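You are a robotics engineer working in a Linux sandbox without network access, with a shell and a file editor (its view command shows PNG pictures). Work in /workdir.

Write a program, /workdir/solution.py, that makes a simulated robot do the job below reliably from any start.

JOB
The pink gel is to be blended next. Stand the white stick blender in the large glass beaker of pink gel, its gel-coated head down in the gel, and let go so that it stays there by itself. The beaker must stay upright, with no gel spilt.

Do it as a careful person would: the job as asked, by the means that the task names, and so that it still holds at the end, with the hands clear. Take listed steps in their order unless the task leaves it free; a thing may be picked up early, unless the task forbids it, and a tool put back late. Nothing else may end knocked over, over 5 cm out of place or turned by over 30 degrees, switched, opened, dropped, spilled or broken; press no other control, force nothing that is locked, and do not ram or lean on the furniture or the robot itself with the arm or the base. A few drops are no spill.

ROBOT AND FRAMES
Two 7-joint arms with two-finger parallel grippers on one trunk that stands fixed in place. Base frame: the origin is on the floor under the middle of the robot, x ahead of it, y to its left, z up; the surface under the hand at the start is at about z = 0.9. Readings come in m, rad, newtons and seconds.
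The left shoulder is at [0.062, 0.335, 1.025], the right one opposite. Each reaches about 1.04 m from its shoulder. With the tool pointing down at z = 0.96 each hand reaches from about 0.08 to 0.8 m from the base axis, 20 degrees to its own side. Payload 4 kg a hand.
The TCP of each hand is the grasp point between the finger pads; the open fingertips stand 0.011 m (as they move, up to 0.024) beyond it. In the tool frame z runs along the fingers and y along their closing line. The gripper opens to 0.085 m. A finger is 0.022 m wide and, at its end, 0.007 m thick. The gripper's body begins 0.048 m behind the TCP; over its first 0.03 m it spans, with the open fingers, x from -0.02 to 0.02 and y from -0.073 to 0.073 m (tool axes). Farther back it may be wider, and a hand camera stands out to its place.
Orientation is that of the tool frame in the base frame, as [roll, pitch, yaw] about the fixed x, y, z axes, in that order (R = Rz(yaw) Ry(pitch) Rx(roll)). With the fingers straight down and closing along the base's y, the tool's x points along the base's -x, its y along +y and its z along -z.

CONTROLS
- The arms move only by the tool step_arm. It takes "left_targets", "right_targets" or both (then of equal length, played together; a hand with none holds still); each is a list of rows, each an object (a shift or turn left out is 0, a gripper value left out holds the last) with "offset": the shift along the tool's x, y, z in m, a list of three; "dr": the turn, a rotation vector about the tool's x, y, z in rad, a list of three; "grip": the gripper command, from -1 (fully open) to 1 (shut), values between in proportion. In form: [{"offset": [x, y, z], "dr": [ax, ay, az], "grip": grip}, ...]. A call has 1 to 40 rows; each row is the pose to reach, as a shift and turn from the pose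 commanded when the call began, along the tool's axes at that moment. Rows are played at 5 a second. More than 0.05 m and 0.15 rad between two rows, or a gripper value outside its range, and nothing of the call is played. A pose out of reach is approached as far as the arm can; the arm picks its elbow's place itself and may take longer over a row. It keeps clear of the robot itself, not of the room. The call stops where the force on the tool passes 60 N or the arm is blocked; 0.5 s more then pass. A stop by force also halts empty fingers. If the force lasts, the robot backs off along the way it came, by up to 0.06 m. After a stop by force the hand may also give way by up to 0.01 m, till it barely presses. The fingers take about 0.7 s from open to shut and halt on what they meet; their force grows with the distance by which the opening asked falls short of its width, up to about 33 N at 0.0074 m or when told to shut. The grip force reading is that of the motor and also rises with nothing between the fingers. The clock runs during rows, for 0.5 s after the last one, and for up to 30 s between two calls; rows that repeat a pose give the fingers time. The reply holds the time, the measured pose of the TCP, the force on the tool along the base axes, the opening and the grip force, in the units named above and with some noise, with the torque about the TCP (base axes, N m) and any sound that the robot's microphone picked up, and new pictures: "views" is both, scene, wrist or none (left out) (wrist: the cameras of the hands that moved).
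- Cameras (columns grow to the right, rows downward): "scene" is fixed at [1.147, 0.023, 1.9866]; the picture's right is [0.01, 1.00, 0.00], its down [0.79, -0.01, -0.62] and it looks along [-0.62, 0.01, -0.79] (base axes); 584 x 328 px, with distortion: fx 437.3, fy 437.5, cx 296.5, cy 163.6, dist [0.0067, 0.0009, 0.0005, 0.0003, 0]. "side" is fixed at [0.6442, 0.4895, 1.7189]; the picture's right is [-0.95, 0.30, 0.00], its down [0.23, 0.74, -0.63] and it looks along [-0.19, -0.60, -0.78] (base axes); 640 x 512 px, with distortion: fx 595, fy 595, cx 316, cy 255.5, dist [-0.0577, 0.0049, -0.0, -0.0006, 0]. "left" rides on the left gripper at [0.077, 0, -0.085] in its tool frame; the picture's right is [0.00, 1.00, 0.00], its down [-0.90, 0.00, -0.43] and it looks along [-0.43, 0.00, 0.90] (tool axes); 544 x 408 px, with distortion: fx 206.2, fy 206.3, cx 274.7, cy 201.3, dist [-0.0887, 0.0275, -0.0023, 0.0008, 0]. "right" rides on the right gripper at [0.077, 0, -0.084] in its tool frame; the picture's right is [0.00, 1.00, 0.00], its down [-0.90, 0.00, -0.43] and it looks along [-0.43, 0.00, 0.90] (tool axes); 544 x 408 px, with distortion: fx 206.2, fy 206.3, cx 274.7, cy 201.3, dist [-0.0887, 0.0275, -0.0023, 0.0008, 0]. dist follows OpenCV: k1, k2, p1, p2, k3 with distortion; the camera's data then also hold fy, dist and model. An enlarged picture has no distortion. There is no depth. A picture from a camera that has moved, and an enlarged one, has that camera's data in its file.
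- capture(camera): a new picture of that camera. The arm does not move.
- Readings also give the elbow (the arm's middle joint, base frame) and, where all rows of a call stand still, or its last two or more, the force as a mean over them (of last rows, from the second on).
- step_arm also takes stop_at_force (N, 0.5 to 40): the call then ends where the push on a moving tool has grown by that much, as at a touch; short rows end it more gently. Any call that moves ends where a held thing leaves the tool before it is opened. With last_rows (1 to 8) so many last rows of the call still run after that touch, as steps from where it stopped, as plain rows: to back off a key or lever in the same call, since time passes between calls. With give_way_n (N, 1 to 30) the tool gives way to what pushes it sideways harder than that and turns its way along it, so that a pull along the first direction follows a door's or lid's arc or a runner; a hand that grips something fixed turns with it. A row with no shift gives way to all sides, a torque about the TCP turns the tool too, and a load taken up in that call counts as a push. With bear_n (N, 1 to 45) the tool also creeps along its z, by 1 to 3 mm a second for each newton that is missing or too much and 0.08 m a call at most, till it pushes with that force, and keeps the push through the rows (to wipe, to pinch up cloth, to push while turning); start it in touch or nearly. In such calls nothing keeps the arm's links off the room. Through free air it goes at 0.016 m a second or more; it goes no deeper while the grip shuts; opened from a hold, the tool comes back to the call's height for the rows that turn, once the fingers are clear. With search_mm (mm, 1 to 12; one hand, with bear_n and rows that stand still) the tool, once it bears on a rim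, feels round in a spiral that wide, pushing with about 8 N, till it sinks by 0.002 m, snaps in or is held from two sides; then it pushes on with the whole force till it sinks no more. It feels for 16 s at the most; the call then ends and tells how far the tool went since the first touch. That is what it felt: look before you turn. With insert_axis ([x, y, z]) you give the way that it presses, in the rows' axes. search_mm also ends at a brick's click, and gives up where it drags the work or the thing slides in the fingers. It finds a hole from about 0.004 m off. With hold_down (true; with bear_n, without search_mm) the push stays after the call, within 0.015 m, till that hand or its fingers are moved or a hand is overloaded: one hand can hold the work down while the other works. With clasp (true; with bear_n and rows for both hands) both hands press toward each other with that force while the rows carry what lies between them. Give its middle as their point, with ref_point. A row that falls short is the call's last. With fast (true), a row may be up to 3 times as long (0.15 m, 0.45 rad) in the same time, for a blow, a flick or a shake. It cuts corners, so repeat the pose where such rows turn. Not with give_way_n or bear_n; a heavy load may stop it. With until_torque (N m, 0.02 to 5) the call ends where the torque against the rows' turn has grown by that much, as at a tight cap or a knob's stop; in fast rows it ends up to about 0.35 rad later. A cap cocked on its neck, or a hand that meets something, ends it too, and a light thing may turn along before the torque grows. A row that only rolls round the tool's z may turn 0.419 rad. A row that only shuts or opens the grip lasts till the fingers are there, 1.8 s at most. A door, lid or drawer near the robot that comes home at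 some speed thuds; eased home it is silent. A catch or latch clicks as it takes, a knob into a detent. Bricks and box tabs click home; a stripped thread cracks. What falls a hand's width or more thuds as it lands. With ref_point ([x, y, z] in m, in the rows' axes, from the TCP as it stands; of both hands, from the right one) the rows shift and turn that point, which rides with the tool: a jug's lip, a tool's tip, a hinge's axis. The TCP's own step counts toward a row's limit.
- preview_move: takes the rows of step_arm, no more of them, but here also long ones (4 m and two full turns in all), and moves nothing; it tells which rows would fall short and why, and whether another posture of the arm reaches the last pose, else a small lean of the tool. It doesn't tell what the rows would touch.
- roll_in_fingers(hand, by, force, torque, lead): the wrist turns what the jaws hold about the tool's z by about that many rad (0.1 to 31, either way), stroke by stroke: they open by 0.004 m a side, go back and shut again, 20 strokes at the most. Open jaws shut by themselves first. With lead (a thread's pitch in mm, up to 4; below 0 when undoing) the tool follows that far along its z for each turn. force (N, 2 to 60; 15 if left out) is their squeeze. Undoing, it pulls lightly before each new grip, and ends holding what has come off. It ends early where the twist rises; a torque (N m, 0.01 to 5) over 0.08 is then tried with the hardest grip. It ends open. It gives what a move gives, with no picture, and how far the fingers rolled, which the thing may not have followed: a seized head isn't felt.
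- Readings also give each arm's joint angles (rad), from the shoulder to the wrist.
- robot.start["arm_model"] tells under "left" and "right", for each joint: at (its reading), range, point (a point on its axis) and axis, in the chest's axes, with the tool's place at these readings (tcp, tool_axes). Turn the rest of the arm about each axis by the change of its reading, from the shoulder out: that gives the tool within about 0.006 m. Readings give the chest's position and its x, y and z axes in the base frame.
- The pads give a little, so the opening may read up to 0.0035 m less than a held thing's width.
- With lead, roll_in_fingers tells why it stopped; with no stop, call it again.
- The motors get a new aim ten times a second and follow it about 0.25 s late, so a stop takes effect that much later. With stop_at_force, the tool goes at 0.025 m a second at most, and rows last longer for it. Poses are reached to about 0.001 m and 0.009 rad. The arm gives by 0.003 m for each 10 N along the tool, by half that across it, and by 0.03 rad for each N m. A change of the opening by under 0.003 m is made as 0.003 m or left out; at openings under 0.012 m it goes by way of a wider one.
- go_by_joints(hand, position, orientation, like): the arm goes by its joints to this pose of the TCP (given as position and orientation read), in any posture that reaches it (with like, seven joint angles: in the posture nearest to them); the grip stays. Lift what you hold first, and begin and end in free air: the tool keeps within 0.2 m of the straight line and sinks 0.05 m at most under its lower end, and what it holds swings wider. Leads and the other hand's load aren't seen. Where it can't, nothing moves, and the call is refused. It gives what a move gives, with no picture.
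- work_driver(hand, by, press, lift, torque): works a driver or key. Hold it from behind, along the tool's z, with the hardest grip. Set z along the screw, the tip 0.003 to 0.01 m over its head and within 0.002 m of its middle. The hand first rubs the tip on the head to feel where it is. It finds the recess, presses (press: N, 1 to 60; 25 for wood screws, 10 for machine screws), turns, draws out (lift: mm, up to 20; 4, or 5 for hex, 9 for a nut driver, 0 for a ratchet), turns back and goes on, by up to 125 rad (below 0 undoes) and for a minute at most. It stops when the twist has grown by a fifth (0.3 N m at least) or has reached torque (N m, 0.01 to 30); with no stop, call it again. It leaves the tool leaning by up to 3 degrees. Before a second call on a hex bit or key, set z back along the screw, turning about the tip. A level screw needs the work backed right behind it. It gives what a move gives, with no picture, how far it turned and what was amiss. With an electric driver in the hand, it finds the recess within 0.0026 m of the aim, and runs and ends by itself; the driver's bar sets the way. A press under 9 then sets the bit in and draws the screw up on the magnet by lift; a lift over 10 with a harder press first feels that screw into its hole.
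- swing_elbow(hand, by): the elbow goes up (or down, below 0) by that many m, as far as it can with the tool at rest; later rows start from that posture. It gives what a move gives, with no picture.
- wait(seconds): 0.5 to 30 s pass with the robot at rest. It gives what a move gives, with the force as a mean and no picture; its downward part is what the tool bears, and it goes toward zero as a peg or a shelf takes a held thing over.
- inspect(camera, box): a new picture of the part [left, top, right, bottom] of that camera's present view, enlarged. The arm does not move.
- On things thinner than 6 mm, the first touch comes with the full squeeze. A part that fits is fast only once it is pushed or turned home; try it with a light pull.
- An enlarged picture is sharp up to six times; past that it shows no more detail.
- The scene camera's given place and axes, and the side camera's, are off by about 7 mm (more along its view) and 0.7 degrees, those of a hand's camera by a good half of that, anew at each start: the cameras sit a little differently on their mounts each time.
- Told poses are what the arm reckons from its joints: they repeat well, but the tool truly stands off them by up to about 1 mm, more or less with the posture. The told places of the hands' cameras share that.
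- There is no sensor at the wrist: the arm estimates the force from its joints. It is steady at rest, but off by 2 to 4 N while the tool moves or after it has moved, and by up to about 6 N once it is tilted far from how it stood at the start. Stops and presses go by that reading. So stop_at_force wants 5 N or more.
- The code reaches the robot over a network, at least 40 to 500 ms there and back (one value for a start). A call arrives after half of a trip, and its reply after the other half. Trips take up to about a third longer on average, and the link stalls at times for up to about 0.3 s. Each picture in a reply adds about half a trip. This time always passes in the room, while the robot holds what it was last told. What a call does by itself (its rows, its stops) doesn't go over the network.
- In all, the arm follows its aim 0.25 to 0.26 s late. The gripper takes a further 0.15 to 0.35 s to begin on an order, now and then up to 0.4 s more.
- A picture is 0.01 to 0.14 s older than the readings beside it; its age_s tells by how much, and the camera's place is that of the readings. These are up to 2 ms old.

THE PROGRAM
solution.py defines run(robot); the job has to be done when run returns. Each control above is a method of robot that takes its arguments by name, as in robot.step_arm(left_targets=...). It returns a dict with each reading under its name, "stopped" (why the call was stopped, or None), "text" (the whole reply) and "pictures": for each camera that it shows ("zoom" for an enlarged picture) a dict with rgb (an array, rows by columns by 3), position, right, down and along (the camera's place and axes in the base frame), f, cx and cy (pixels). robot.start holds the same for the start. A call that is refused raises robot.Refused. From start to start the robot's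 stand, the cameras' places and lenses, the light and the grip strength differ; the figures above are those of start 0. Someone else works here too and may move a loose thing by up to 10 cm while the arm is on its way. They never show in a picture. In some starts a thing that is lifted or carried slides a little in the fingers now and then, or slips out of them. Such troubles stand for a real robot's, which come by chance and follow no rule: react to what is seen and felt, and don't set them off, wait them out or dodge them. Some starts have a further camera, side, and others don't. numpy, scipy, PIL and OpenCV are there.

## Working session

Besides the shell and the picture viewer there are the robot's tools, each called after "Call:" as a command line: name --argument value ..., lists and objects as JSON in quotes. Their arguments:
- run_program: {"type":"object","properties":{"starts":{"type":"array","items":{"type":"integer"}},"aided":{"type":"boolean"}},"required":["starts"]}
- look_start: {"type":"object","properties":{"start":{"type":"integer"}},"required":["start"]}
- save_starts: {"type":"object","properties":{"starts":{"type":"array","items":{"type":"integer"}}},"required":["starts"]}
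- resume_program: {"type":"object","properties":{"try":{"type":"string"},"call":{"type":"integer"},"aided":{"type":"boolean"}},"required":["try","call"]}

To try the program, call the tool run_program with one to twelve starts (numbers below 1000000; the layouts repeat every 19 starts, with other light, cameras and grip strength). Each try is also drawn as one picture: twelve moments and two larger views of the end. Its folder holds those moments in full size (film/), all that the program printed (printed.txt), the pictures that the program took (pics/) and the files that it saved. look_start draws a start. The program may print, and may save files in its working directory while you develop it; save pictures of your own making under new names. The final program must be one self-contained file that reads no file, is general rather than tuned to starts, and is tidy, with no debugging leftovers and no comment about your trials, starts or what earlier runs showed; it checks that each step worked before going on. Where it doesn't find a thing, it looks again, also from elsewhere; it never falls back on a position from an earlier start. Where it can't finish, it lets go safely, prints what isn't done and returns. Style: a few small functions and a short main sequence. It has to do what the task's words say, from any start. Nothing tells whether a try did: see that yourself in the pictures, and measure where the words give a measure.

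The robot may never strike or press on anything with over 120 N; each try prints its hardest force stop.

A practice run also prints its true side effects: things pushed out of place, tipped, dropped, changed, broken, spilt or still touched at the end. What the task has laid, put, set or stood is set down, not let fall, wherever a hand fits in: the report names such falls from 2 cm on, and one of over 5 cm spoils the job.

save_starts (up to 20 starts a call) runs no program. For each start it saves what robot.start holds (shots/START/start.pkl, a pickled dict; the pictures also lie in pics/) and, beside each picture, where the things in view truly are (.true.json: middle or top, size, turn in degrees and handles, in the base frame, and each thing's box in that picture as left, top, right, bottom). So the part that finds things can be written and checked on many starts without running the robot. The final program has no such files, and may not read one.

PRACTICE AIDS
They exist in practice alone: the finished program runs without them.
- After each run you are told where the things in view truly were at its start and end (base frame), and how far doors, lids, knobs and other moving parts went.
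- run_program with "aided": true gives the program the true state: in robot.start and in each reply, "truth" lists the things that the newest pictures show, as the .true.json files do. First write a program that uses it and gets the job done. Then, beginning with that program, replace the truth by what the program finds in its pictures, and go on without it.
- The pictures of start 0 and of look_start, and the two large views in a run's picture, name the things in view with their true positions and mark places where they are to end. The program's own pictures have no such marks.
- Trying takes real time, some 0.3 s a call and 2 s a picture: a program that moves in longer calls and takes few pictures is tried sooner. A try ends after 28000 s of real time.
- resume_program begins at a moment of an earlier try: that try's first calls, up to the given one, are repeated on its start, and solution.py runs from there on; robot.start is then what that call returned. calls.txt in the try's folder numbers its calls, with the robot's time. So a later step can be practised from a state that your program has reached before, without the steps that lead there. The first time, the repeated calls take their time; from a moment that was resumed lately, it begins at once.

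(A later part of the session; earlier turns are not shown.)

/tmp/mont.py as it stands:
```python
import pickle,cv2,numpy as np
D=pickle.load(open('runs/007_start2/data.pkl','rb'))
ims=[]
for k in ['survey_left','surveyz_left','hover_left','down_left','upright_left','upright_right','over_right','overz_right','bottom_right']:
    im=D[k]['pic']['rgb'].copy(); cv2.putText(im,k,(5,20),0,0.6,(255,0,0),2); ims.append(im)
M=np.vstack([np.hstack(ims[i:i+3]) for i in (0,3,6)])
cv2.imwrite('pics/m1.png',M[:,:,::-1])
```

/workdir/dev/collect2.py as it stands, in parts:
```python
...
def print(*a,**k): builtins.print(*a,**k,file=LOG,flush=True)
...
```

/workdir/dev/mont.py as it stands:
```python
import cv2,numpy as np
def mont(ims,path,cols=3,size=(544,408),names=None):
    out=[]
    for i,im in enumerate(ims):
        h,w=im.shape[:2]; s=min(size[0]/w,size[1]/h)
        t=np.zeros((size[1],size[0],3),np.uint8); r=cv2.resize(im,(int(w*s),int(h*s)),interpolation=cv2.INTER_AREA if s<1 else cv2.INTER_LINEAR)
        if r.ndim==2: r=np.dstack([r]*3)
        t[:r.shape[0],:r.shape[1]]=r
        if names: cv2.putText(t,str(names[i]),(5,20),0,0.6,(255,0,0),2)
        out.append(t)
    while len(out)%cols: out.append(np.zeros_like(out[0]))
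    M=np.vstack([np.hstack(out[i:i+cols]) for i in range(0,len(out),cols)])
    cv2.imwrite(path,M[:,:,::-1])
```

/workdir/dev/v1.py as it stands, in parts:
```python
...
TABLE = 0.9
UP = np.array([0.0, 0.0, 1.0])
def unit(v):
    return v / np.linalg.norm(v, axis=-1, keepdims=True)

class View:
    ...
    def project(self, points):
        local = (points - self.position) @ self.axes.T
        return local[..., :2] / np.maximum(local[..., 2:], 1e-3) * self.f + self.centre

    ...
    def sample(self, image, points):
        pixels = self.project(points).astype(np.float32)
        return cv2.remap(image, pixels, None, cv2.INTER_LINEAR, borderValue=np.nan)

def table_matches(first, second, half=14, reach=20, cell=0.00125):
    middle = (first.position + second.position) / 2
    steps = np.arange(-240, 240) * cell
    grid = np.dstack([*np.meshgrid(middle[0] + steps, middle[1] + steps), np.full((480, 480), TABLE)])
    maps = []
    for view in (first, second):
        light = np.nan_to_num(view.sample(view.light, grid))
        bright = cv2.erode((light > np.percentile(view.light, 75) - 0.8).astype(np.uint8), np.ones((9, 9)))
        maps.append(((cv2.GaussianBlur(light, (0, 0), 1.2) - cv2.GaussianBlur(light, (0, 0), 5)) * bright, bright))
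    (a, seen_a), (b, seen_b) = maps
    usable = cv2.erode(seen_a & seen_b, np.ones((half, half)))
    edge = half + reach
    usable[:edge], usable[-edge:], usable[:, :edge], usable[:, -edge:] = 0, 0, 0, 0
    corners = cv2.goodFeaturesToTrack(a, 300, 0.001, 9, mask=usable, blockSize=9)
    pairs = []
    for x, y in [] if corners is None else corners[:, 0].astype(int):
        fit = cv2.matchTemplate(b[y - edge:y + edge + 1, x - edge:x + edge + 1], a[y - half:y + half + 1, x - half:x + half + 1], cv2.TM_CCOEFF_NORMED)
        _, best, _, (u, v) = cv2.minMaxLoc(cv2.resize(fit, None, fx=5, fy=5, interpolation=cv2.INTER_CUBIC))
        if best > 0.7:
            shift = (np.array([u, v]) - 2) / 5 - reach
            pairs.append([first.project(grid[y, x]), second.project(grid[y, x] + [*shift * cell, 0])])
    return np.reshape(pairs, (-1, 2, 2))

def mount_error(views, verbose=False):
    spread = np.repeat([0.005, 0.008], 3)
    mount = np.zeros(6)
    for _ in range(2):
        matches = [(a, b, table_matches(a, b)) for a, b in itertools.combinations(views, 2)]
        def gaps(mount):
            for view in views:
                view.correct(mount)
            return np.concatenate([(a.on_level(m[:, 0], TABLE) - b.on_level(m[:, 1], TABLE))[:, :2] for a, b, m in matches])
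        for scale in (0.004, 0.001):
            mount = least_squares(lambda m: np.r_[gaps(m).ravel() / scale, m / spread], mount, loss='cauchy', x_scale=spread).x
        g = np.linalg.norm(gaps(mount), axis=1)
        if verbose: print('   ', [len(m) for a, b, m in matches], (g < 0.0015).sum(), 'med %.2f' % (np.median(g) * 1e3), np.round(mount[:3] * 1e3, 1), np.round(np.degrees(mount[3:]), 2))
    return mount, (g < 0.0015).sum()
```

View /workdir/pics/m1.png

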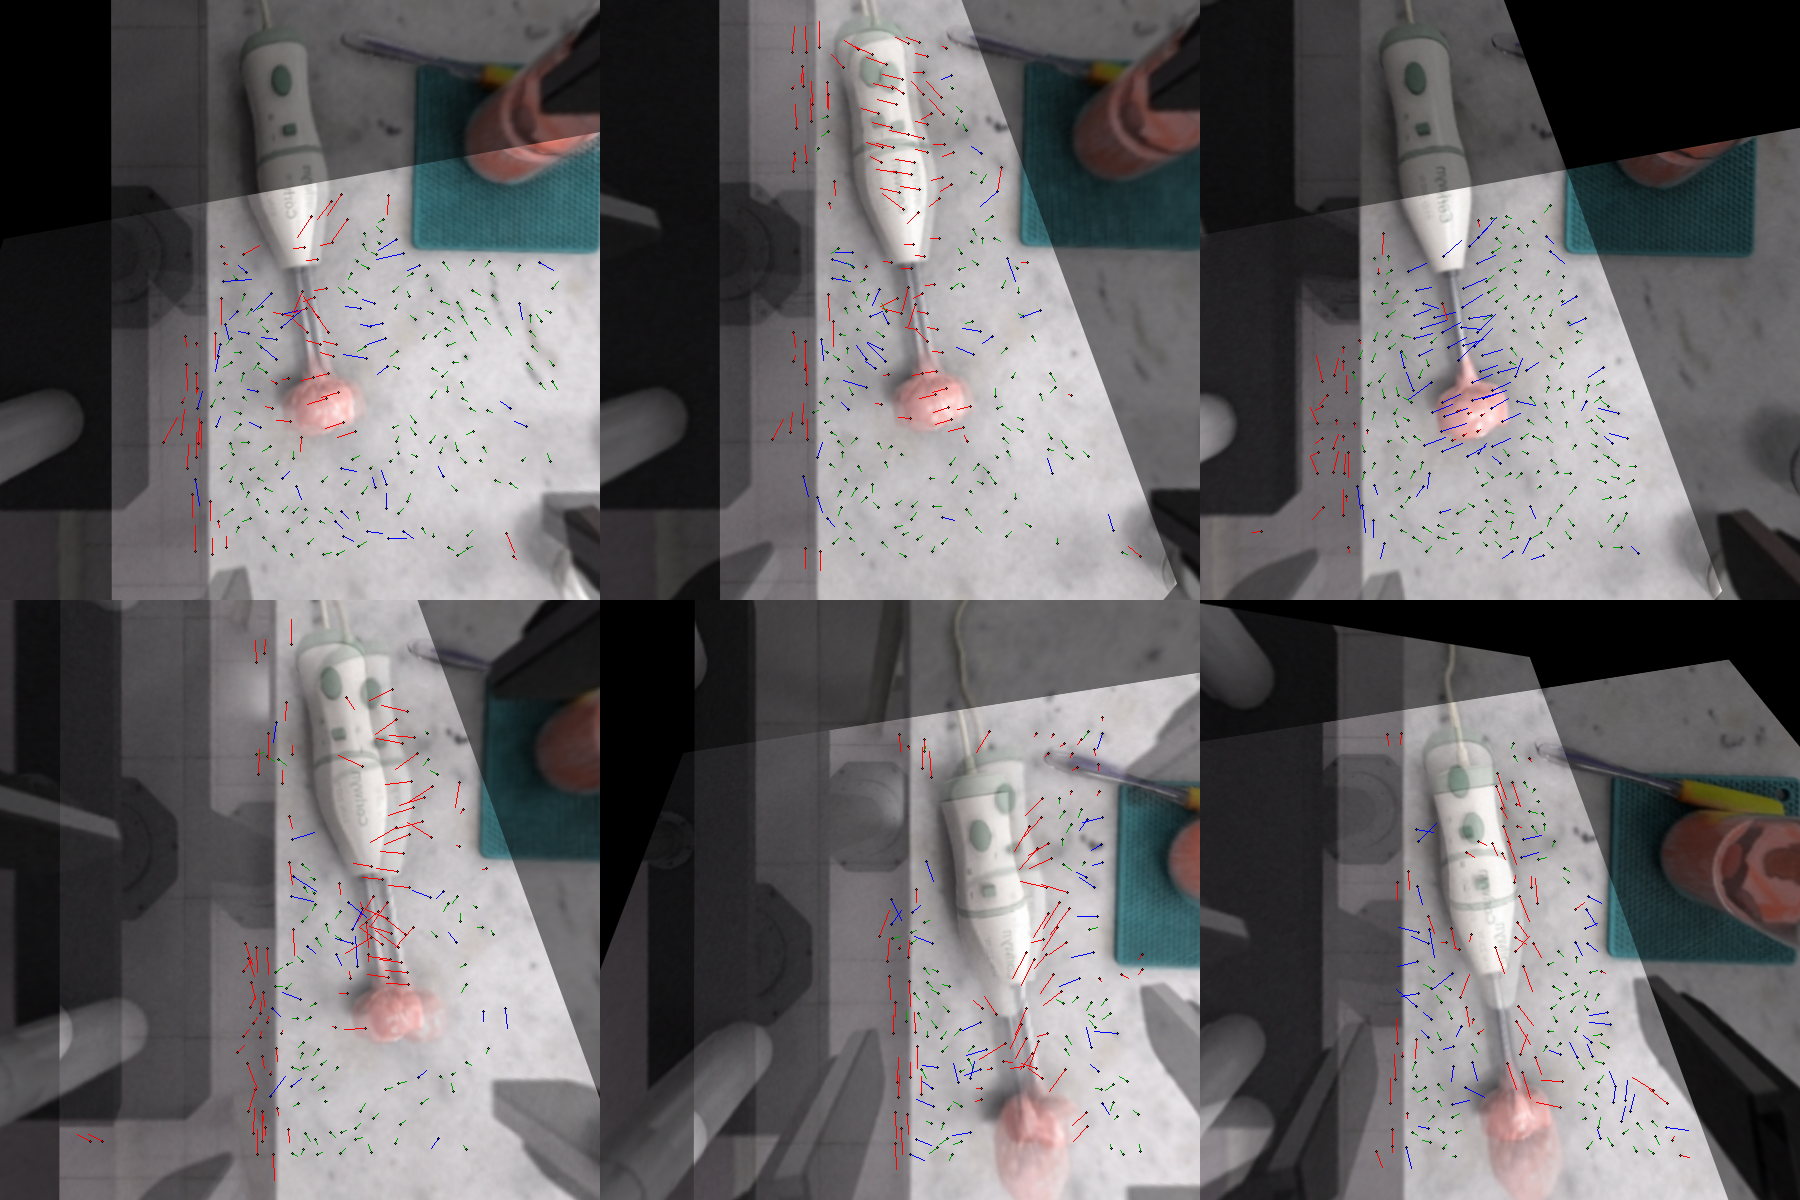

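```bash
cd /workdir && python3 - <<'E'
import re
s=open('dev/v1.py').read()
s=s.replace("for scale in (0.004, 0.001):","for scale, loss in ((0.004, 'cauchy'), (0.0015, 'cauchy'), (0.0008, 'arctan')):").replace("loss='cauchy', x_scale","loss=loss, x_scale")
s=s.replace("cv2.goodFeaturesToTrack(a, 300, 0.001, 9,","cv2.goodFeaturesToTrack(a, 500, 0.0001, 9,")
s=s.replace("if verbose:","if verbose and _:")
open('dev/v1.py','w').write(s)
E
cat > /tmp/t.py <<'E'
import pickle,sys,glob,time; sys.path.insert(0,'dev')
from v1 import *
for f in sorted(glob.glob('runs/009*/data.pkl')+glob.glob('runs/010*/data.pkl')):
    D=pickle.load(open(f,'rb')); print(f)
    D['start_left']=dict(pic=D['start']['pictures']['left'])
    for ks in (['cal0','cal1','cal2'],['start','cal2','survey'],['start','cal1','cal2'],['start','cal0','cal1','cal2','survey']):
        mount_error([View(D[k+'_left']['pic']) for k in ks],True)
E
python3 /tmp/t.py | sed 's/\[[0-9, ]*\] //'
```

```text
runs/009_start0/data.pkl
    692 med 0.67 [-3.4  1.   6.9] [0.49 0.15 0.31]
    322 med 1.14 [-3.2  0.8 10. ] [0.42 0.17 0.33]
    520 med 0.77 [-3.3  0.3  7.7] [0.54 0.21 0.24]
    1538 med 0.87 [-3.1  0.2  8.8] [0.52 0.21 0.24]
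runs/009_start6/data.pkl
    653 med 0.83 [1.2 0.2 4.4] [ 0.38 -0.14 -0.32]
    280 med 1.67 [ 1.4 -0.8  5.6] [ 0.46 -0.18 -0.13]
    438 med 0.95 [1.2 0.2 5.1] [ 0.34 -0.21 -0.21]
    1388 med 1.00 [ 1.3 -0.7  5.4] [ 0.45 -0.19 -0.17]
runs/009_start9/data.pkl
    645 med 0.75 [ 4.9 -0.5 -2. ] [0.1  0.17 0.47]
    273 med 1.44 [ 5.  -1.2 -1.7] [0.22 0.2  0.35]
    471 med 0.87 [ 4.5 -0.4 -3. ] [0.15 0.1  0.49]
    1335 med 0.98 [ 4.1 -0.9 -2.7] [0.18 0.09 0.37]
runs/010_start1/data.pkl
    594 med 0.79 [ 0.3 -0.3 -1.5] [ 0.18 -0.2   0.  ]
    244 med 1.26 [ 0.8 -0.9  0.7] [ 0.19 -0.13 -0.01]
    341 med 0.85 [ 0.6 -1.7 -1.2] [ 0.34 -0.15  0.01]
    1189 med 0.95 [ 0.7 -1.  -0.4] [ 0.22 -0.14 -0.03]
runs/010_start14/data.pkl
    866 med 0.64 [ 4.3 -4.5  3.9] [ 0.73 -0.12 -0.42]
    393 med 0.79 [ 4.4 -4.2  3.6] [ 0.72 -0.15 -0.39]
    660 med 0.64 [ 4.2 -4.6  3.5] [ 0.78 -0.18 -0.33]
    1904 med 0.71 [ 3.9 -4.3  3.3] [ 0.74 -0.21 -0.34]
runs/010_start17/data.pkl
    884 med 0.58 [1.9 3.5 4.2] [ 0.1  -0.14  0.3 ]
    469 med 0.71 [1.9 3.4 4.8] [ 0.09 -0.1   0.18]
    698 med 0.62 [1.7 3.6 4.1] [ 0.09 -0.14  0.27]
    2056 med 0.64 [1.7 3.2 4.5] [ 0.11 -0.14  0.21]
runs/010_start7/data.pkl
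    744 med 0.79 [1.9 3.8 3.9] [ 0.   -0.07 -0.09]
    357 med 0.90 [2.1 2.4 9.2] [ 0.01 -0.11  0.13]
    582 med 0.76 [2.2 1.7 5.3] [ 0.19 -0.01 -0.15]
    1563 med 0.93 [2.5 1.5 7.3] [ 0.16 -0.02 -0.05]
```

```bash
cd /workdir && cat > dev/data.py <<'E'
import pickle,glob,sys,os
import numpy as np
def load(pats=('runs/009*','runs/010*')):
    out={}
    for p in pats:
        for f in sorted(glob.glob(p+'/data.pkl')):
            D=pickle.load(open(f,'rb'))
            for c,pic in D['start']['pictures'].items(): D['start_'+c]=dict(pic=pic,truth=D['start']['truth'],state=D['start'])
            out[f.split('/')[1]]=D
    return out
def thing(e,name):
    for t in e['truth']:
        if t['name']==name: return t
def blender_truth(e):
    t=thing(e,'stick blender')
    if t is None: return None
    c=np.array(t['centre'])
    if t['tilt']==90 and abs(c[2]-0.931)<0.002 and t['yaw']==171: return c,np.array([0.152,0.988,0])/np.hypot(0.152,0.988)
    for n in ('blender speed switch','beater disc'):
        d=thing(e,n)
        if d is not None:
            a=-np.array(d['axis']); return c,a/np.linalg.norm(a)
    return c,None
def beaker_truth(D):
    return np.array(thing(D['start'],'large glass beaker')['centre'][:2])+[0,0.0065]
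E
cat > /tmp/t.py <<'E'
import sys; sys.path.insert(0,'dev')
from v1 import *
from data import *
DD=load()
outs=[]
for n in ('010_start17','010_start14'):
  D=DD[n]
  m,_=mount_error([View(D[k+'_left']['pic']) for k in ['start','cal0','cal1','cal2']])
  c,a=blender_truth(D['survey_left'])
  for k in ('survey','hover'):
    v=View(D[k+'_left']['pic'],m)
    n_=unit((v.position-c)-((v.position-c)@a)*a); t=np.cross(a,n_); d=(v.position-c)@n_
    S,T=np.meshgrid(np.arange(-0.2,0.2,0.00022),np.arange(-0.04,0.04,0.00022))
    cs=np.abs(T)/d
    P=c+S[...,None]*a+(T*np.sqrt(1-cs**2))[...,None]*t+(np.abs(T)*cs)[...,None]*n_
    im=cv2.remap(v.rgb,v.project(P).astype('f4'),None,cv2.INTER_CUBIC)
    PS=[-0.176,-0.17,-0.158,-0.156,-0.14,-0.12,-0.103,-0.09,-0.076,-0.06,-0.04,-0.02,0.0,0.02,0.046,0.048,0.14,0.155,0.165,0.178]
    PR=[0.029,0.031,0.031,0.030,0.0288,0.027,0.0263,0.027,0.0283,0.030,0.031,0.0295,0.026,0.021,0.013,0.006,0.006,0.024,0.03,0.031]
    for s,r in zip(PS,PR):
        for sg in (1,-1): cv2.circle(im,(int((s+0.2)/0.00022),int((sg*r+0.04)/0.00022)),2,(255,0,0),-1)
    for s in np.arange(-0.2,0.2,0.02):
        x=int((s+0.2)/0.00022); cv2.line(im,(x,0),(x,15),(0,0,255),1); cv2.putText(im,'%d'%round(s*1000),(x+2,12),0,0.45,(0,0,255),1)
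    outs.append(im)
cv2.imwrite('pics/m1.png',np.vstack(outs)[:,:,::-1])
E
python3 /tmp/t.py
```

```text
(no output)
```

View /workdir/pics/m1.png

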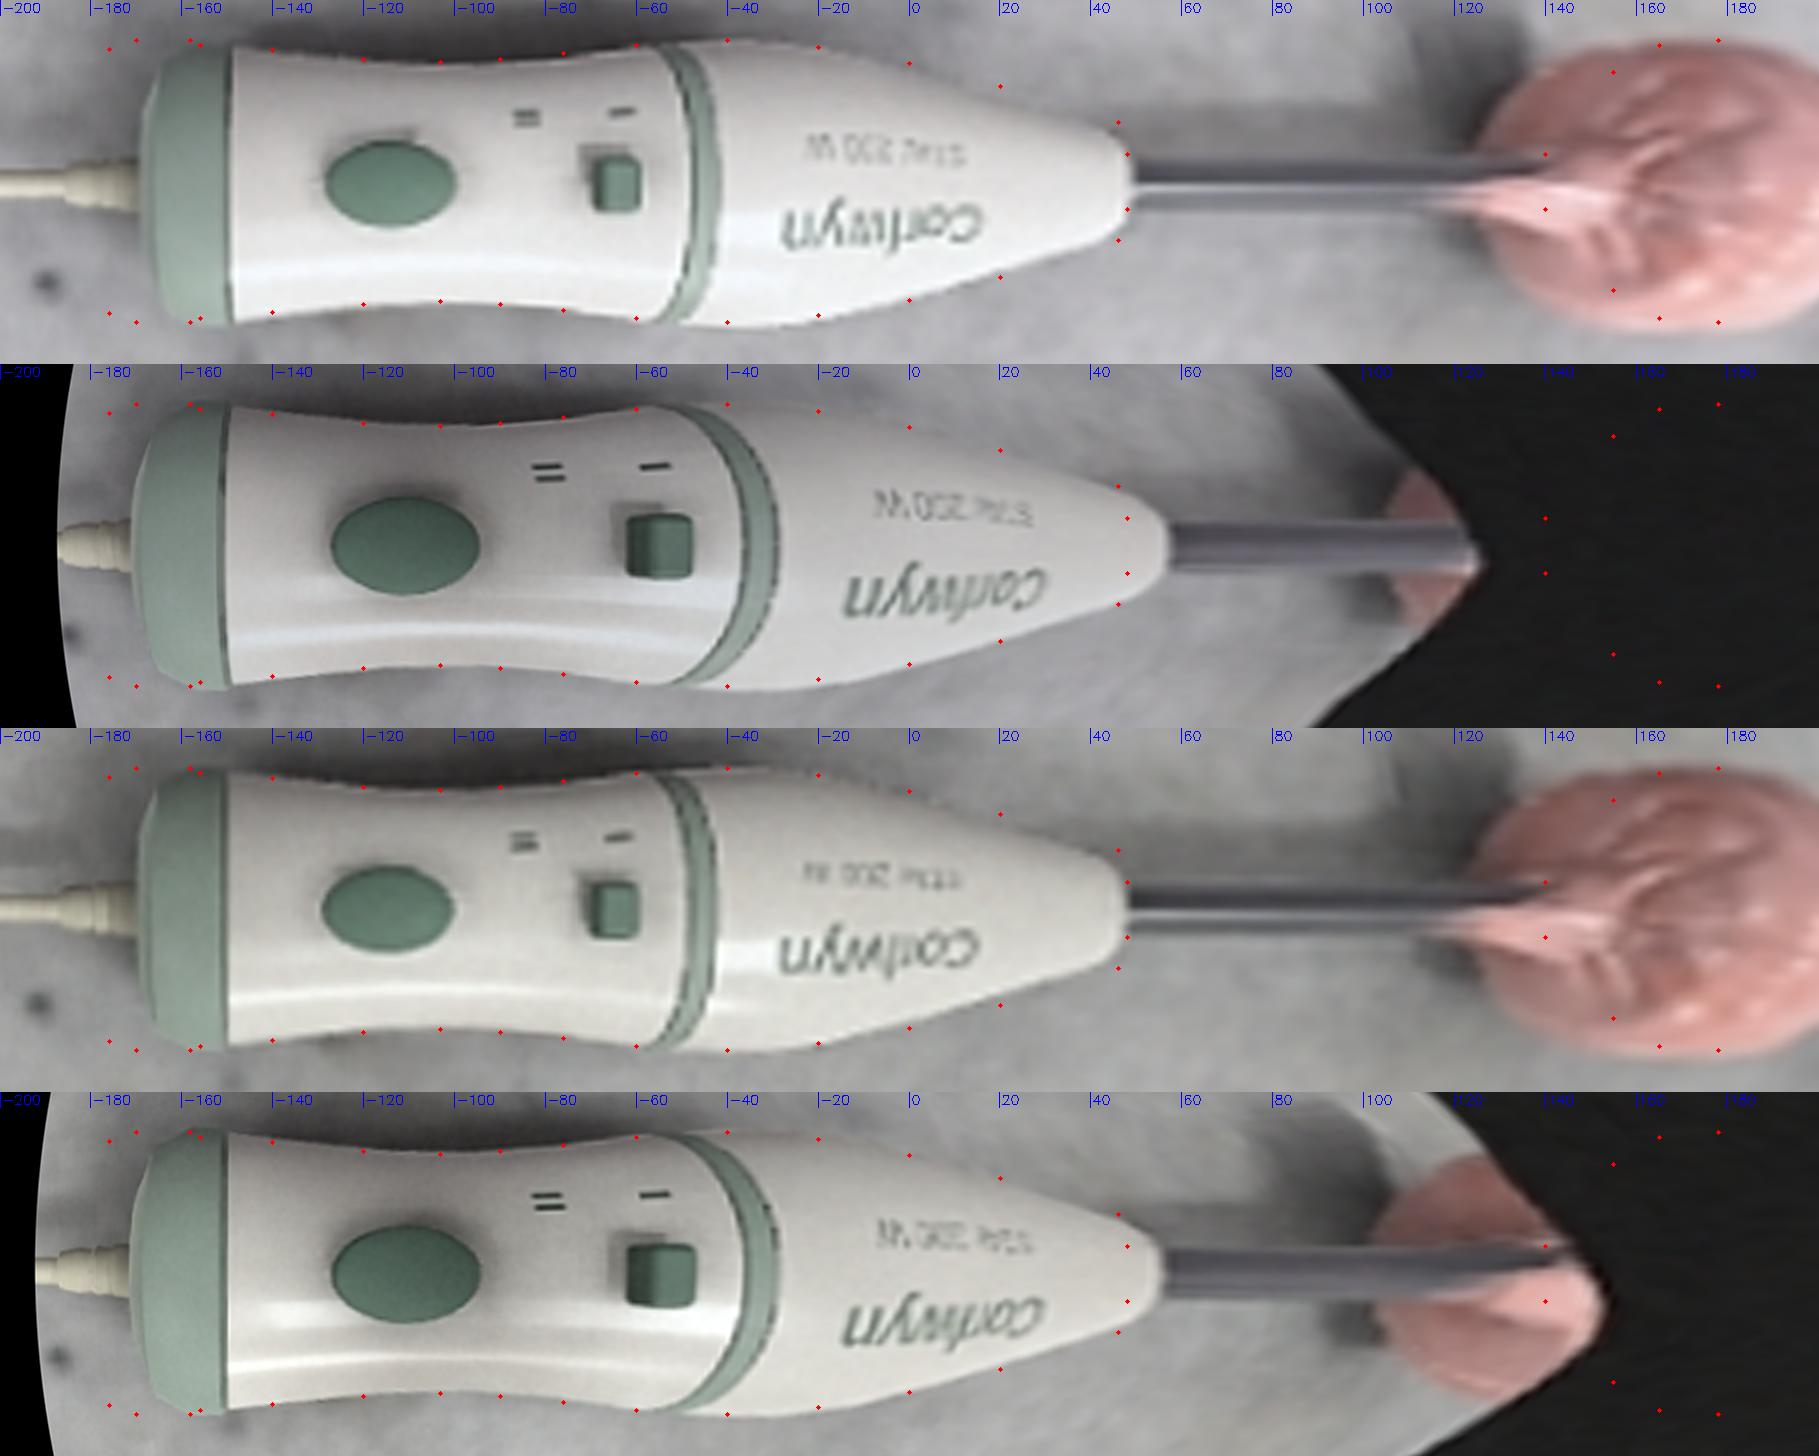

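```bash
cd /workdir && cat > dev/v2.py <<'E'
from v1 import *

RADIUS = 0.031
PROFILE = np.array([(-0.160, 0.031), (-0.151, 0.031), (-0.149, 0.030), (-0.120, 0.0268), (-0.103, 0.0263), (-0.076, 0.0282),
                    (-0.055, 0.0305), (-0.038, 0.0313), (-0.020, 0.0295), (0.0, 0.0245), (0.040, 0.0115), (0.044, 0.0058), (0.140, 0.0058),
                    (0.155, 0.022), (0.163, 0.029), (0.170, 0.0315), (0.178, 0.0315)]).T
RED, LIGHT = 0, 1

def outline(places, channel, contrast, radius=None):
    """Both sides of a round thing's silhouette."""
    return [(s, radius or np.interp(s, *PROFILE), np.nan, 0, side, channel, contrast) for s in places for side in (1, -1)]

def ring(s, radius, angles, along, outward, channel, contrast):
    return [(s, radius, np.radians(angle), along, outward, channel, contrast) for angle in angles]

FRONT = range(-60, 61, 15)
GRIP_EDGES = np.array(outline((-0.160, -0.157, -0.154), RED, -0.1) + outline(np.arange(-0.145, -0.09, 0.008), LIGHT, 0)
   + ring(-0.150, 0.0305, FRONT, 1, 0, RED, -0.1)
   + ring(-0.058, 0.0305, FRONT, -1, 0, LIGHT, -0.3) + ring(-0.052, 0.0305, FRONT, 1, 0, LIGHT, -0.3))
BLENDER_EDGES = np.array([*GRIP_EDGES] + outline(np.arange(-0.045, 0.04, 0.012), LIGHT, 0) + outline(np.arange(0.06, 0.125, 0.012), LIGHT, -0.4)
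   + ring(0.042, 0.009, (-40, 0, 40), 1, 0, LIGHT, 0.4)
   + outline(np.arange(0.164, 0.178, 0.002), RED, 0.2) + ring(0.18, 0.03, FRONT, 1, 0, RED, 0.2))
GEL_EDGES = np.array(outline(np.arange(0.008, 0.065, 0.005), RED, 0.4, 0.0435) + ring(0.003, 0.0435, range(-75, 76, 10), -0.7, 0.7, RED, 0.4)
   + ring(0.069, 0.043, range(120, 241, 15), 0.7, 0.7, RED, 0.4))

def edge_points(view, edges, origin, axis, gap):
    s, radius, angle, along, outward = edges.T[:5]
    origin, axis = origin[:, None], axis[:, None]
    eye = view.position - origin
    eye -= (eye * axis).sum(-1, keepdims=True) * axis
    grazing = np.arccos(np.minimum(radius / np.linalg.norm(eye, axis=-1), 1)) * outward
    angle, outward = np.where(np.isnan(angle), grazing, angle)[..., None], np.abs(outward)
    radial = np.cos(angle) * unit(eye) + np.sin(angle) * np.cross(axis, unit(eye))
    points = origin + s[:, None] * axis + radius[:, None] * radial
    least = 1.2 * ((points - view.position) @ view.axes[2])[..., None] / view.f[0]
    across = np.maximum(gap, least) * (along[:, None] * axis + outward[:, None] * radial)
    return points - across, points + across

def agreement(view, edges, origin, axis, gap):
    inner, outer = edge_points(view, edges, origin, axis, gap)
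    channel, contrast = edges.T[5:]
    both = np.dstack([view.red, view.light])
    step = view.sample(both, inner) - view.sample(both, outer)
    step = np.nan_to_num(np.where(channel == RED, step[..., 0], step[..., 1]))
    return np.tanh(np.where(contrast == 0, np.abs(step) / 0.4, step / np.where(contrast == 0, 1, contrast))).mean(axis=1)

def fit(views, edges, place, guess, scale, reach):
    """scale: per-parameter metres->param"""
    best = np.array(guess, float)
    offsets = np.array(list(itertools.product(range(-3, 4), repeat=len(best)))) / 3 * scale
    while True:
        trials = best + offsets * reach
        scores = np.mean([agreement(view, edges, *place(trials), min(reach / 3, 0.006)) for view in views], axis=0)
        best = trials[scores.argmax()]
        reach /= 2
        if reach < 0.0006:
            return best, scores.max()

def lying(p):
    return np.column_stack([p[:, :2], np.full(len(p), TABLE + RADIUS)]), np.column_stack([np.cos(p[:, 2]), np.sin(p[:, 2]), 0 * p[:, 2]])

def standing(p):
    return np.column_stack([p, np.full(len(p), TABLE + 0.006)]), np.tile(UP, (len(p), 1))

def draw(view, edges, o, a, k=2):
    im = cv2.resize(view.rgb, None, fx=k, fy=k, interpolation=cv2.INTER_CUBIC)
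    i, u = edge_points(view, edges, o[None], a[None], 0)
    for p in view.project((i[0] + u[0]) / 2):
        cv2.circle(im, tuple((((p + 0.5) * k - 0.5) * 16).astype(int)), 16, (0, 0, 255), -1, cv2.LINE_AA, 4)
    return im
E
cat > /tmp/cal.py <<'E'
import sys; sys.path.insert(0,'dev')
from v1 import *
from data import *
DD=load(); M={}
for n,D in DD.items():
    M[n]={'left':mount_error([View(D[k+'_left']['pic']) for k in ['start','cal0','cal1','cal2']])[0],'right':mount_error([View(D[k+'_right']['pic']) for k in ['start','cal0','cal2','upright']],True)[0]}
pickle.dump(M,open('/tmp/M.pkl','wb'))
E
python3 /tmp/cal.py
cat > /tmp/t.py <<'E'
import sys,time; sys.path.insert(0,'dev')
from v2 import *
from data import *
DD=load(); M=pickle.load(open('/tmp/M.pkl','rb'))
rng=np.random.default_rng(0)
for n,D in DD.items():
    c,a=blender_truth(D['survey_left']); t=np.cross(UP,a); y=np.arctan2(a[1],a[0]); K=beaker_truth(D)
    out=[]
    t0=time.time()
    for k in ('cal0','survey','hover','down'):
        v=View(D[k+'_left']['pic'],M[n]['left'])
        p,s=fit([v],BLENDER_EDGES,lying,np.r_[c[:2],y]+rng.uniform(-1,1,3)*[0.015,0.015,0.08],[1,1,6],0.03)
        d=np.r_[p[:2],0.931]-c
        out.append('%s %4.1f %4.1f %4.1f s%.2f'%(k,d@a*1e3,d@t*1e3,np.degrees(p[2]-y),s))
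    print(n,' | '.join(out),'%.1f'%(time.time()-t0))
    out=[]
    for k in ('cal0_left','survey_left','upright_right','over_right','overz_right','bottom_right','end_left'):
        v=View(D[k]['pic'],M[n][k.split('_')[1]])
        p,s=fit([v],GEL_EDGES,standing,K+rng.uniform(-1,1,2)*0.015,[1,1],0.03)
        out.append('%s %4.1f %4.1f s%.2f'%(k[:6],*(p-K)*1e3,s))
    print('      ',' | '.join(out))
E
python3 /tmp/t.py
```

```text
    [290, 351, 148, 354, 112, 189] 810 med 1.07 [2.9 0.1 3.1] [ 0.26 -0.35  0.1 ]
    [285, 361, 153, 346, 125, 214] 890 med 0.94 [-0.4  0.2  5.1] [ 0.06  0.03 -0.38]
    [294, 347, 146, 350, 119, 189] 853 med 0.94 [-2.1 -3.1 -7.2] [ 0.09 -0.64 -0.11]
    [321, 400, 172, 359, 124, 225] 996 med 0.91 [ 0.9 -1.2  2.4] [ 0.28 -0.39  0.07]
    [323, 357, 179, 367, 130, 208] 948 med 0.93 [ 2.8  2.3 -2. ] [-0.19 -0.55  0.04]
    [300, 372, 172, 347, 129, 222] 919 med 0.92 [ 5.6 -2.   1.2] [ 0.47  0.36 -0.2 ]
    [303, 358, 169, 349, 128, 233] 963 med 0.88 [ 0.6  1.  -4.1] [ 0.57 -0.39  0.19]
009_start0 cal0 -1.4  1.0 -0.2 s0.48 | survey -0.2  1.4 -0.1 s0.48 | hover  0.7  3.8  1.0 s0.23 | down  0.9  5.0  2.0 s0.15 0.2
       cal0_l  1.0  1.0 s0.46 | survey  0.6  2.1 s0.34 | uprigh -2.9 -1.3 s0.60 | over_r  0.2  0.5 s0.59 | overz_  1.8  1.9 s0.57 | bottom  0.1  0.4 s0.58 | end_le  0.6 -1.6 s0.47
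009_start6 cal0 -1.5 -2.4 -0.3 s0.50 | survey -0.0 -1.7 -0.4 s0.48 | hover  1.3 -1.7 -0.4 s0.25 | down  1.4  2.2  1.7 s0.16 0.2
       cal0_l  3.0 -1.1 s0.50 | survey  3.1  1.2 s0.35 | uprigh  1.3 -3.3 s0.57 | over_r -0.4 -1.7 s0.57 | overz_ -0.4 -2.9 s0.53 | bottom -1.2 -3.8 s0.55 | end_le  4.9 -0.6 s0.48
009_start9 cal0 -2.4 -1.7 -0.1 s0.56 | survey -0.2 -0.5 -0.1 s0.56 | hover  0.3  1.9  1.0 s0.26 | down  1.4  2.7  1.7 s0.17 0.2
       cal0_l  3.3 -0.2 s0.53 | survey  2.2  2.3 s0.36 | uprigh -0.9 -3.1 s0.59 | over_r -0.5 -1.9 s0.58 | overz_  0.7 -0.1 s0.54 | bottom -0.6 -2.6 s0.56 | end_le  6.7 -8.9 s0.35
010_start1 cal0 -1.9  0.3 -0.1 s0.45 | survey -0.5  0.6  0.0 s0.36 | hover  0.5  3.9  1.2 s0.21 | down  0.3  4.0  0.7 s0.16 0.2
       cal0_l  0.0 -0.6 s0.49 | survey  2.3  1.8 s0.35 | uprigh -2.8 -0.7 s0.59 | over_r  1.7  2.6 s0.57 | overz_ -0.2  2.5 s0.54 | bottom -2.2 -1.2 s0.55 | end_le  4.4 -6.4 s0.36
010_start14 cal0 -2.5 -0.6 -0.3 s0.56 | survey -1.6 -0.1 -0.2 s0.54 | hover  0.1 -0.9 -0.7 s0.28 | down  0.0  1.4  0.5 s0.17 0.2
       cal0_l  1.0 -1.5 s0.52 | survey  1.2  0.8 s0.38 | uprigh -2.8 -2.1 s0.59 | over_r -1.0 -1.3 s0.57 | overz_  0.3  0.7 s0.53 | bottom -1.5 -2.3 s0.55 | end_le  1.5 -4.2 s0.49
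010_start17 cal0 -1.6 -1.3 -0.2 s0.51 | survey -0.3 -0.9 -0.2 s0.51 | hover  1.0  2.2  1.0 s0.23 | down  1.5  2.6  1.5 s0.16 0.2
       cal0_l  2.3 -0.3 s0.53 | survey  3.4  2.3 s0.35 | uprigh -0.3 -3.1 s0.58 | over_r -1.0 -1.7 s0.55 | overz_  0.6  0.6 s0.51 | bottom -1.4 -2.0 s0.54 | end_le  7.3 -6.7 s0.37
010_start7 cal0 -2.0  0.8 -0.4 s0.51 | survey -0.5  0.3 -0.3 s0.51 | hover -0.3  3.8  1.1 s0.24 | down -0.2  2.9  1.4 s0.16 0.2
       cal0_l -0.7 -0.6 s0.48 | survey  1.3  1.1 s0.36 | uprigh -3.0 -3.6 s0.61 | over_r -1.4 -2.2 s0.59 | overz_  0.7  1.3 s0.56 | bottom -1.6 -1.9 s0.56 | end_le  0.5 -1.6 s0.45
```

```bash
cd /workdir && cat >> dev/v2.py <<'E'

def held(position, R):
    """parameters: slide along the blender's axis, shift along the fingers, pitch, (sideways)"""
    def place(p):
        axis = -np.cos(p[:, 2:3]) * R[:, 0] + np.sin(p[:, 2:3]) * R[:, 2]
        return position + (0.068 + p[:, :1]) * axis + p[:, 1:2] * R[:, 2], axis
    return place
E
cat > /tmp/t.py <<'E'
import sys,time; sys.path.insert(0,'dev')
from v2 import *
from data import *
from mont import mont
DD=load(); M=pickle.load(open('/tmp/M.pkl','rb'))
rng=np.random.default_rng(0); ims=[]
for n,D in DD.items():
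    out=[]
    for ks in (['grip_left'],['lift_left'],['high_left'],['over_left'],['over_right'],['overz_right'],['over_left','over_right'],['deep_right'],['bottom_right'],['bottom_left','bottom_right']):
        e=D[ks[-1]]; c,a=blender_truth(e); st=e['state']
        P,R=np.array(st['left_position']),Rotation.from_euler('xyz',st['left_orientation']).as_matrix()
        vs=[View(D[k]['pic'],M[n][k.split('_')[1]]) for k in ks]
        E=GRIP_EDGES if len(ks)==1 and ks[0].endswith('left') else BLENDER_EDGES
        p,s=fit(vs,E,held(P,R),rng.uniform(-1,1,3)*[0.004,0.004,0.04],[1,0.5,10],0.02)
        o,b=[x[0] for x in held(P,R)(p[None])]
        d=R.T@(o+0.18*b-c-0.18*a); 
        out.append('%s %4.1f %4.1f %4.1f %4.1f s%.2f'%('+'.join(k[:5] for k in ks),*d*1e3,np.degrees((b-a)@R[:,2]),s))
        if n in('009_start6','010_start17') and ks[0] in('lift_left','overz_right','bottom_right') and len(ks)==1: ims.append(draw(vs[0],E,o,b))
    print(n,' | '.join(out[:4]));print('       ',' | '.join(out[4:7]));print('       ',' | '.join(out[7:]))
mont(ims,'pics/m1.png',size=(680,510))
E
python3 /tmp/t.py
```

```text
009_start0 grip_  2.1  2.0 24.3  4.2 s0.25 | lift_  1.1  2.0 15.8  2.1 s0.24 | high_  1.7  1.4 19.5  2.9 s0.24 | over_  4.6  1.5 28.3  4.8 s0.24
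        over_  1.1  1.5  0.3  0.0 s0.49 | overz  1.5  1.5  0.5  0.2 s0.57 | over_+over_  1.2  1.5 -0.4 -0.3 s0.31
        deep_  2.3  1.0 -3.7 -0.7 s0.43 | botto  2.3  1.2 -4.6 -1.0 s0.42 | botto+botto  1.5  1.2 -4.1 -1.2 s0.27
009_start6 grip_  3.8  1.7 35.7  7.4 s0.17 | lift_  2.6  0.8 30.0  5.7 s0.16 | high_  6.0  1.3 40.9  8.1 s0.17 | over_  5.4  2.2 40.3  7.6 s0.18
        over_  3.7  2.2  1.6 -0.3 s0.46 | overz  3.4  2.2  1.9 -0.0 s0.51 | over_+over_  3.4  2.2  2.9  0.6 s0.26
        deep_  3.7  1.8 -4.8 -1.5 s0.39 | botto  3.2  1.4 -4.4 -1.4 s0.40 | botto+botto -0.6  1.4 -2.4 -0.5 s0.25
009_start9 grip_  0.4  0.2 13.4  3.0 s0.36 | lift_ -0.2 -0.9  7.9  2.2 s0.25 | high_  4.9 -0.6 40.3  7.5 s0.24 | over_  2.3 -1.5  6.6  1.5 s0.37
        over_  2.2 -1.5  1.8 -0.1 s0.54 | overz  2.5 -1.5  1.5  0.1 s0.58 | over_+over_  1.1 -1.5  3.0  0.5 s0.35
        deep_  1.4 -1.2 -2.5 -0.8 s0.49 | botto  1.0 -1.5 -3.8 -1.1 s0.47 | botto+botto -0.2 -1.5 -2.1 -0.7 s0.32
010_start1 grip_  3.4  1.2 26.8  5.1 s0.16 | lift_  4.3  1.1 30.7  5.8 s0.16 | high_  4.1  1.5 31.0  5.6 s0.14 | over_  0.2 -0.6 -49.8 -8.9 s0.22
        over_  3.7 -0.6 -0.5 -0.5 s0.52 | overz  1.8 -0.6 -1.1 -0.3 s0.53 | over_+over_  3.5 -0.6  0.0  0.1 s0.28
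        deep_  0.1  0.1 -5.1 -0.9 s0.42 | botto  1.0 -0.7 -5.8 -1.0 s0.41 | botto+botto  0.6 -0.7 -2.3 -0.2 s0.27
010_start14 grip_  4.7  0.2 33.0  5.9 s0.17 | lift_  6.0  0.0 35.8  6.7 s0.16 | high_  4.3  0.2 32.0  5.6 s0.18 | over_  2.1  1.3  9.2  1.6 s0.28
        over_  1.5  1.3  1.0  0.4 s0.47 | overz  1.5  1.3  1.5  0.6 s0.53 | over_+over_  0.5  1.3  1.8  0.3 s0.30
        deep_  3.1 -0.2 -5.4 -1.3 s0.40 | botto  4.0  1.1 -3.9 -1.1 s0.40 | botto+botto  1.2  1.1 -0.8 -0.4 s0.26
010_start17 grip_  3.9  1.9 36.7  6.6 s0.17 | lift_  3.0  1.6 34.7  6.3 s0.16 | high_ -0.1  2.3  9.7  1.9 s0.23 | over_  6.6  1.2 45.3  8.6 s0.16
        over_  1.7  1.2  2.1 -0.1 s0.45 | overz  2.1  1.2  1.6 -0.0 s0.51 | over_+over_ -0.2  1.2  3.2  0.3 s0.29
        deep_  2.6  1.2 -4.3 -1.3 s0.39 | botto  2.8  1.2 -4.5 -1.4 s0.38 | botto+botto  0.1  1.2 -2.6 -0.8 s0.25
010_start7 grip_  4.1  2.0 31.0  5.9 s0.19 | lift_  3.3  1.6 29.3  5.3 s0.17 | high_  5.2  2.0 32.7  6.1 s0.18 | over_  0.1  3.6  7.1  1.4 s0.25
        over_  1.3  3.6  2.3 -0.2 s0.46 | overz  1.1  3.6  1.6  0.0 s0.52 | over_+over_ -0.3  3.6  3.2  0.5 s0.28
        deep_  3.3  3.3 -4.0 -1.1 s0.42 | botto  3.1  3.0 -3.5 -1.0 s0.41 | botto+botto  0.8  3.0 -3.1 -0.6 s0.26
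```

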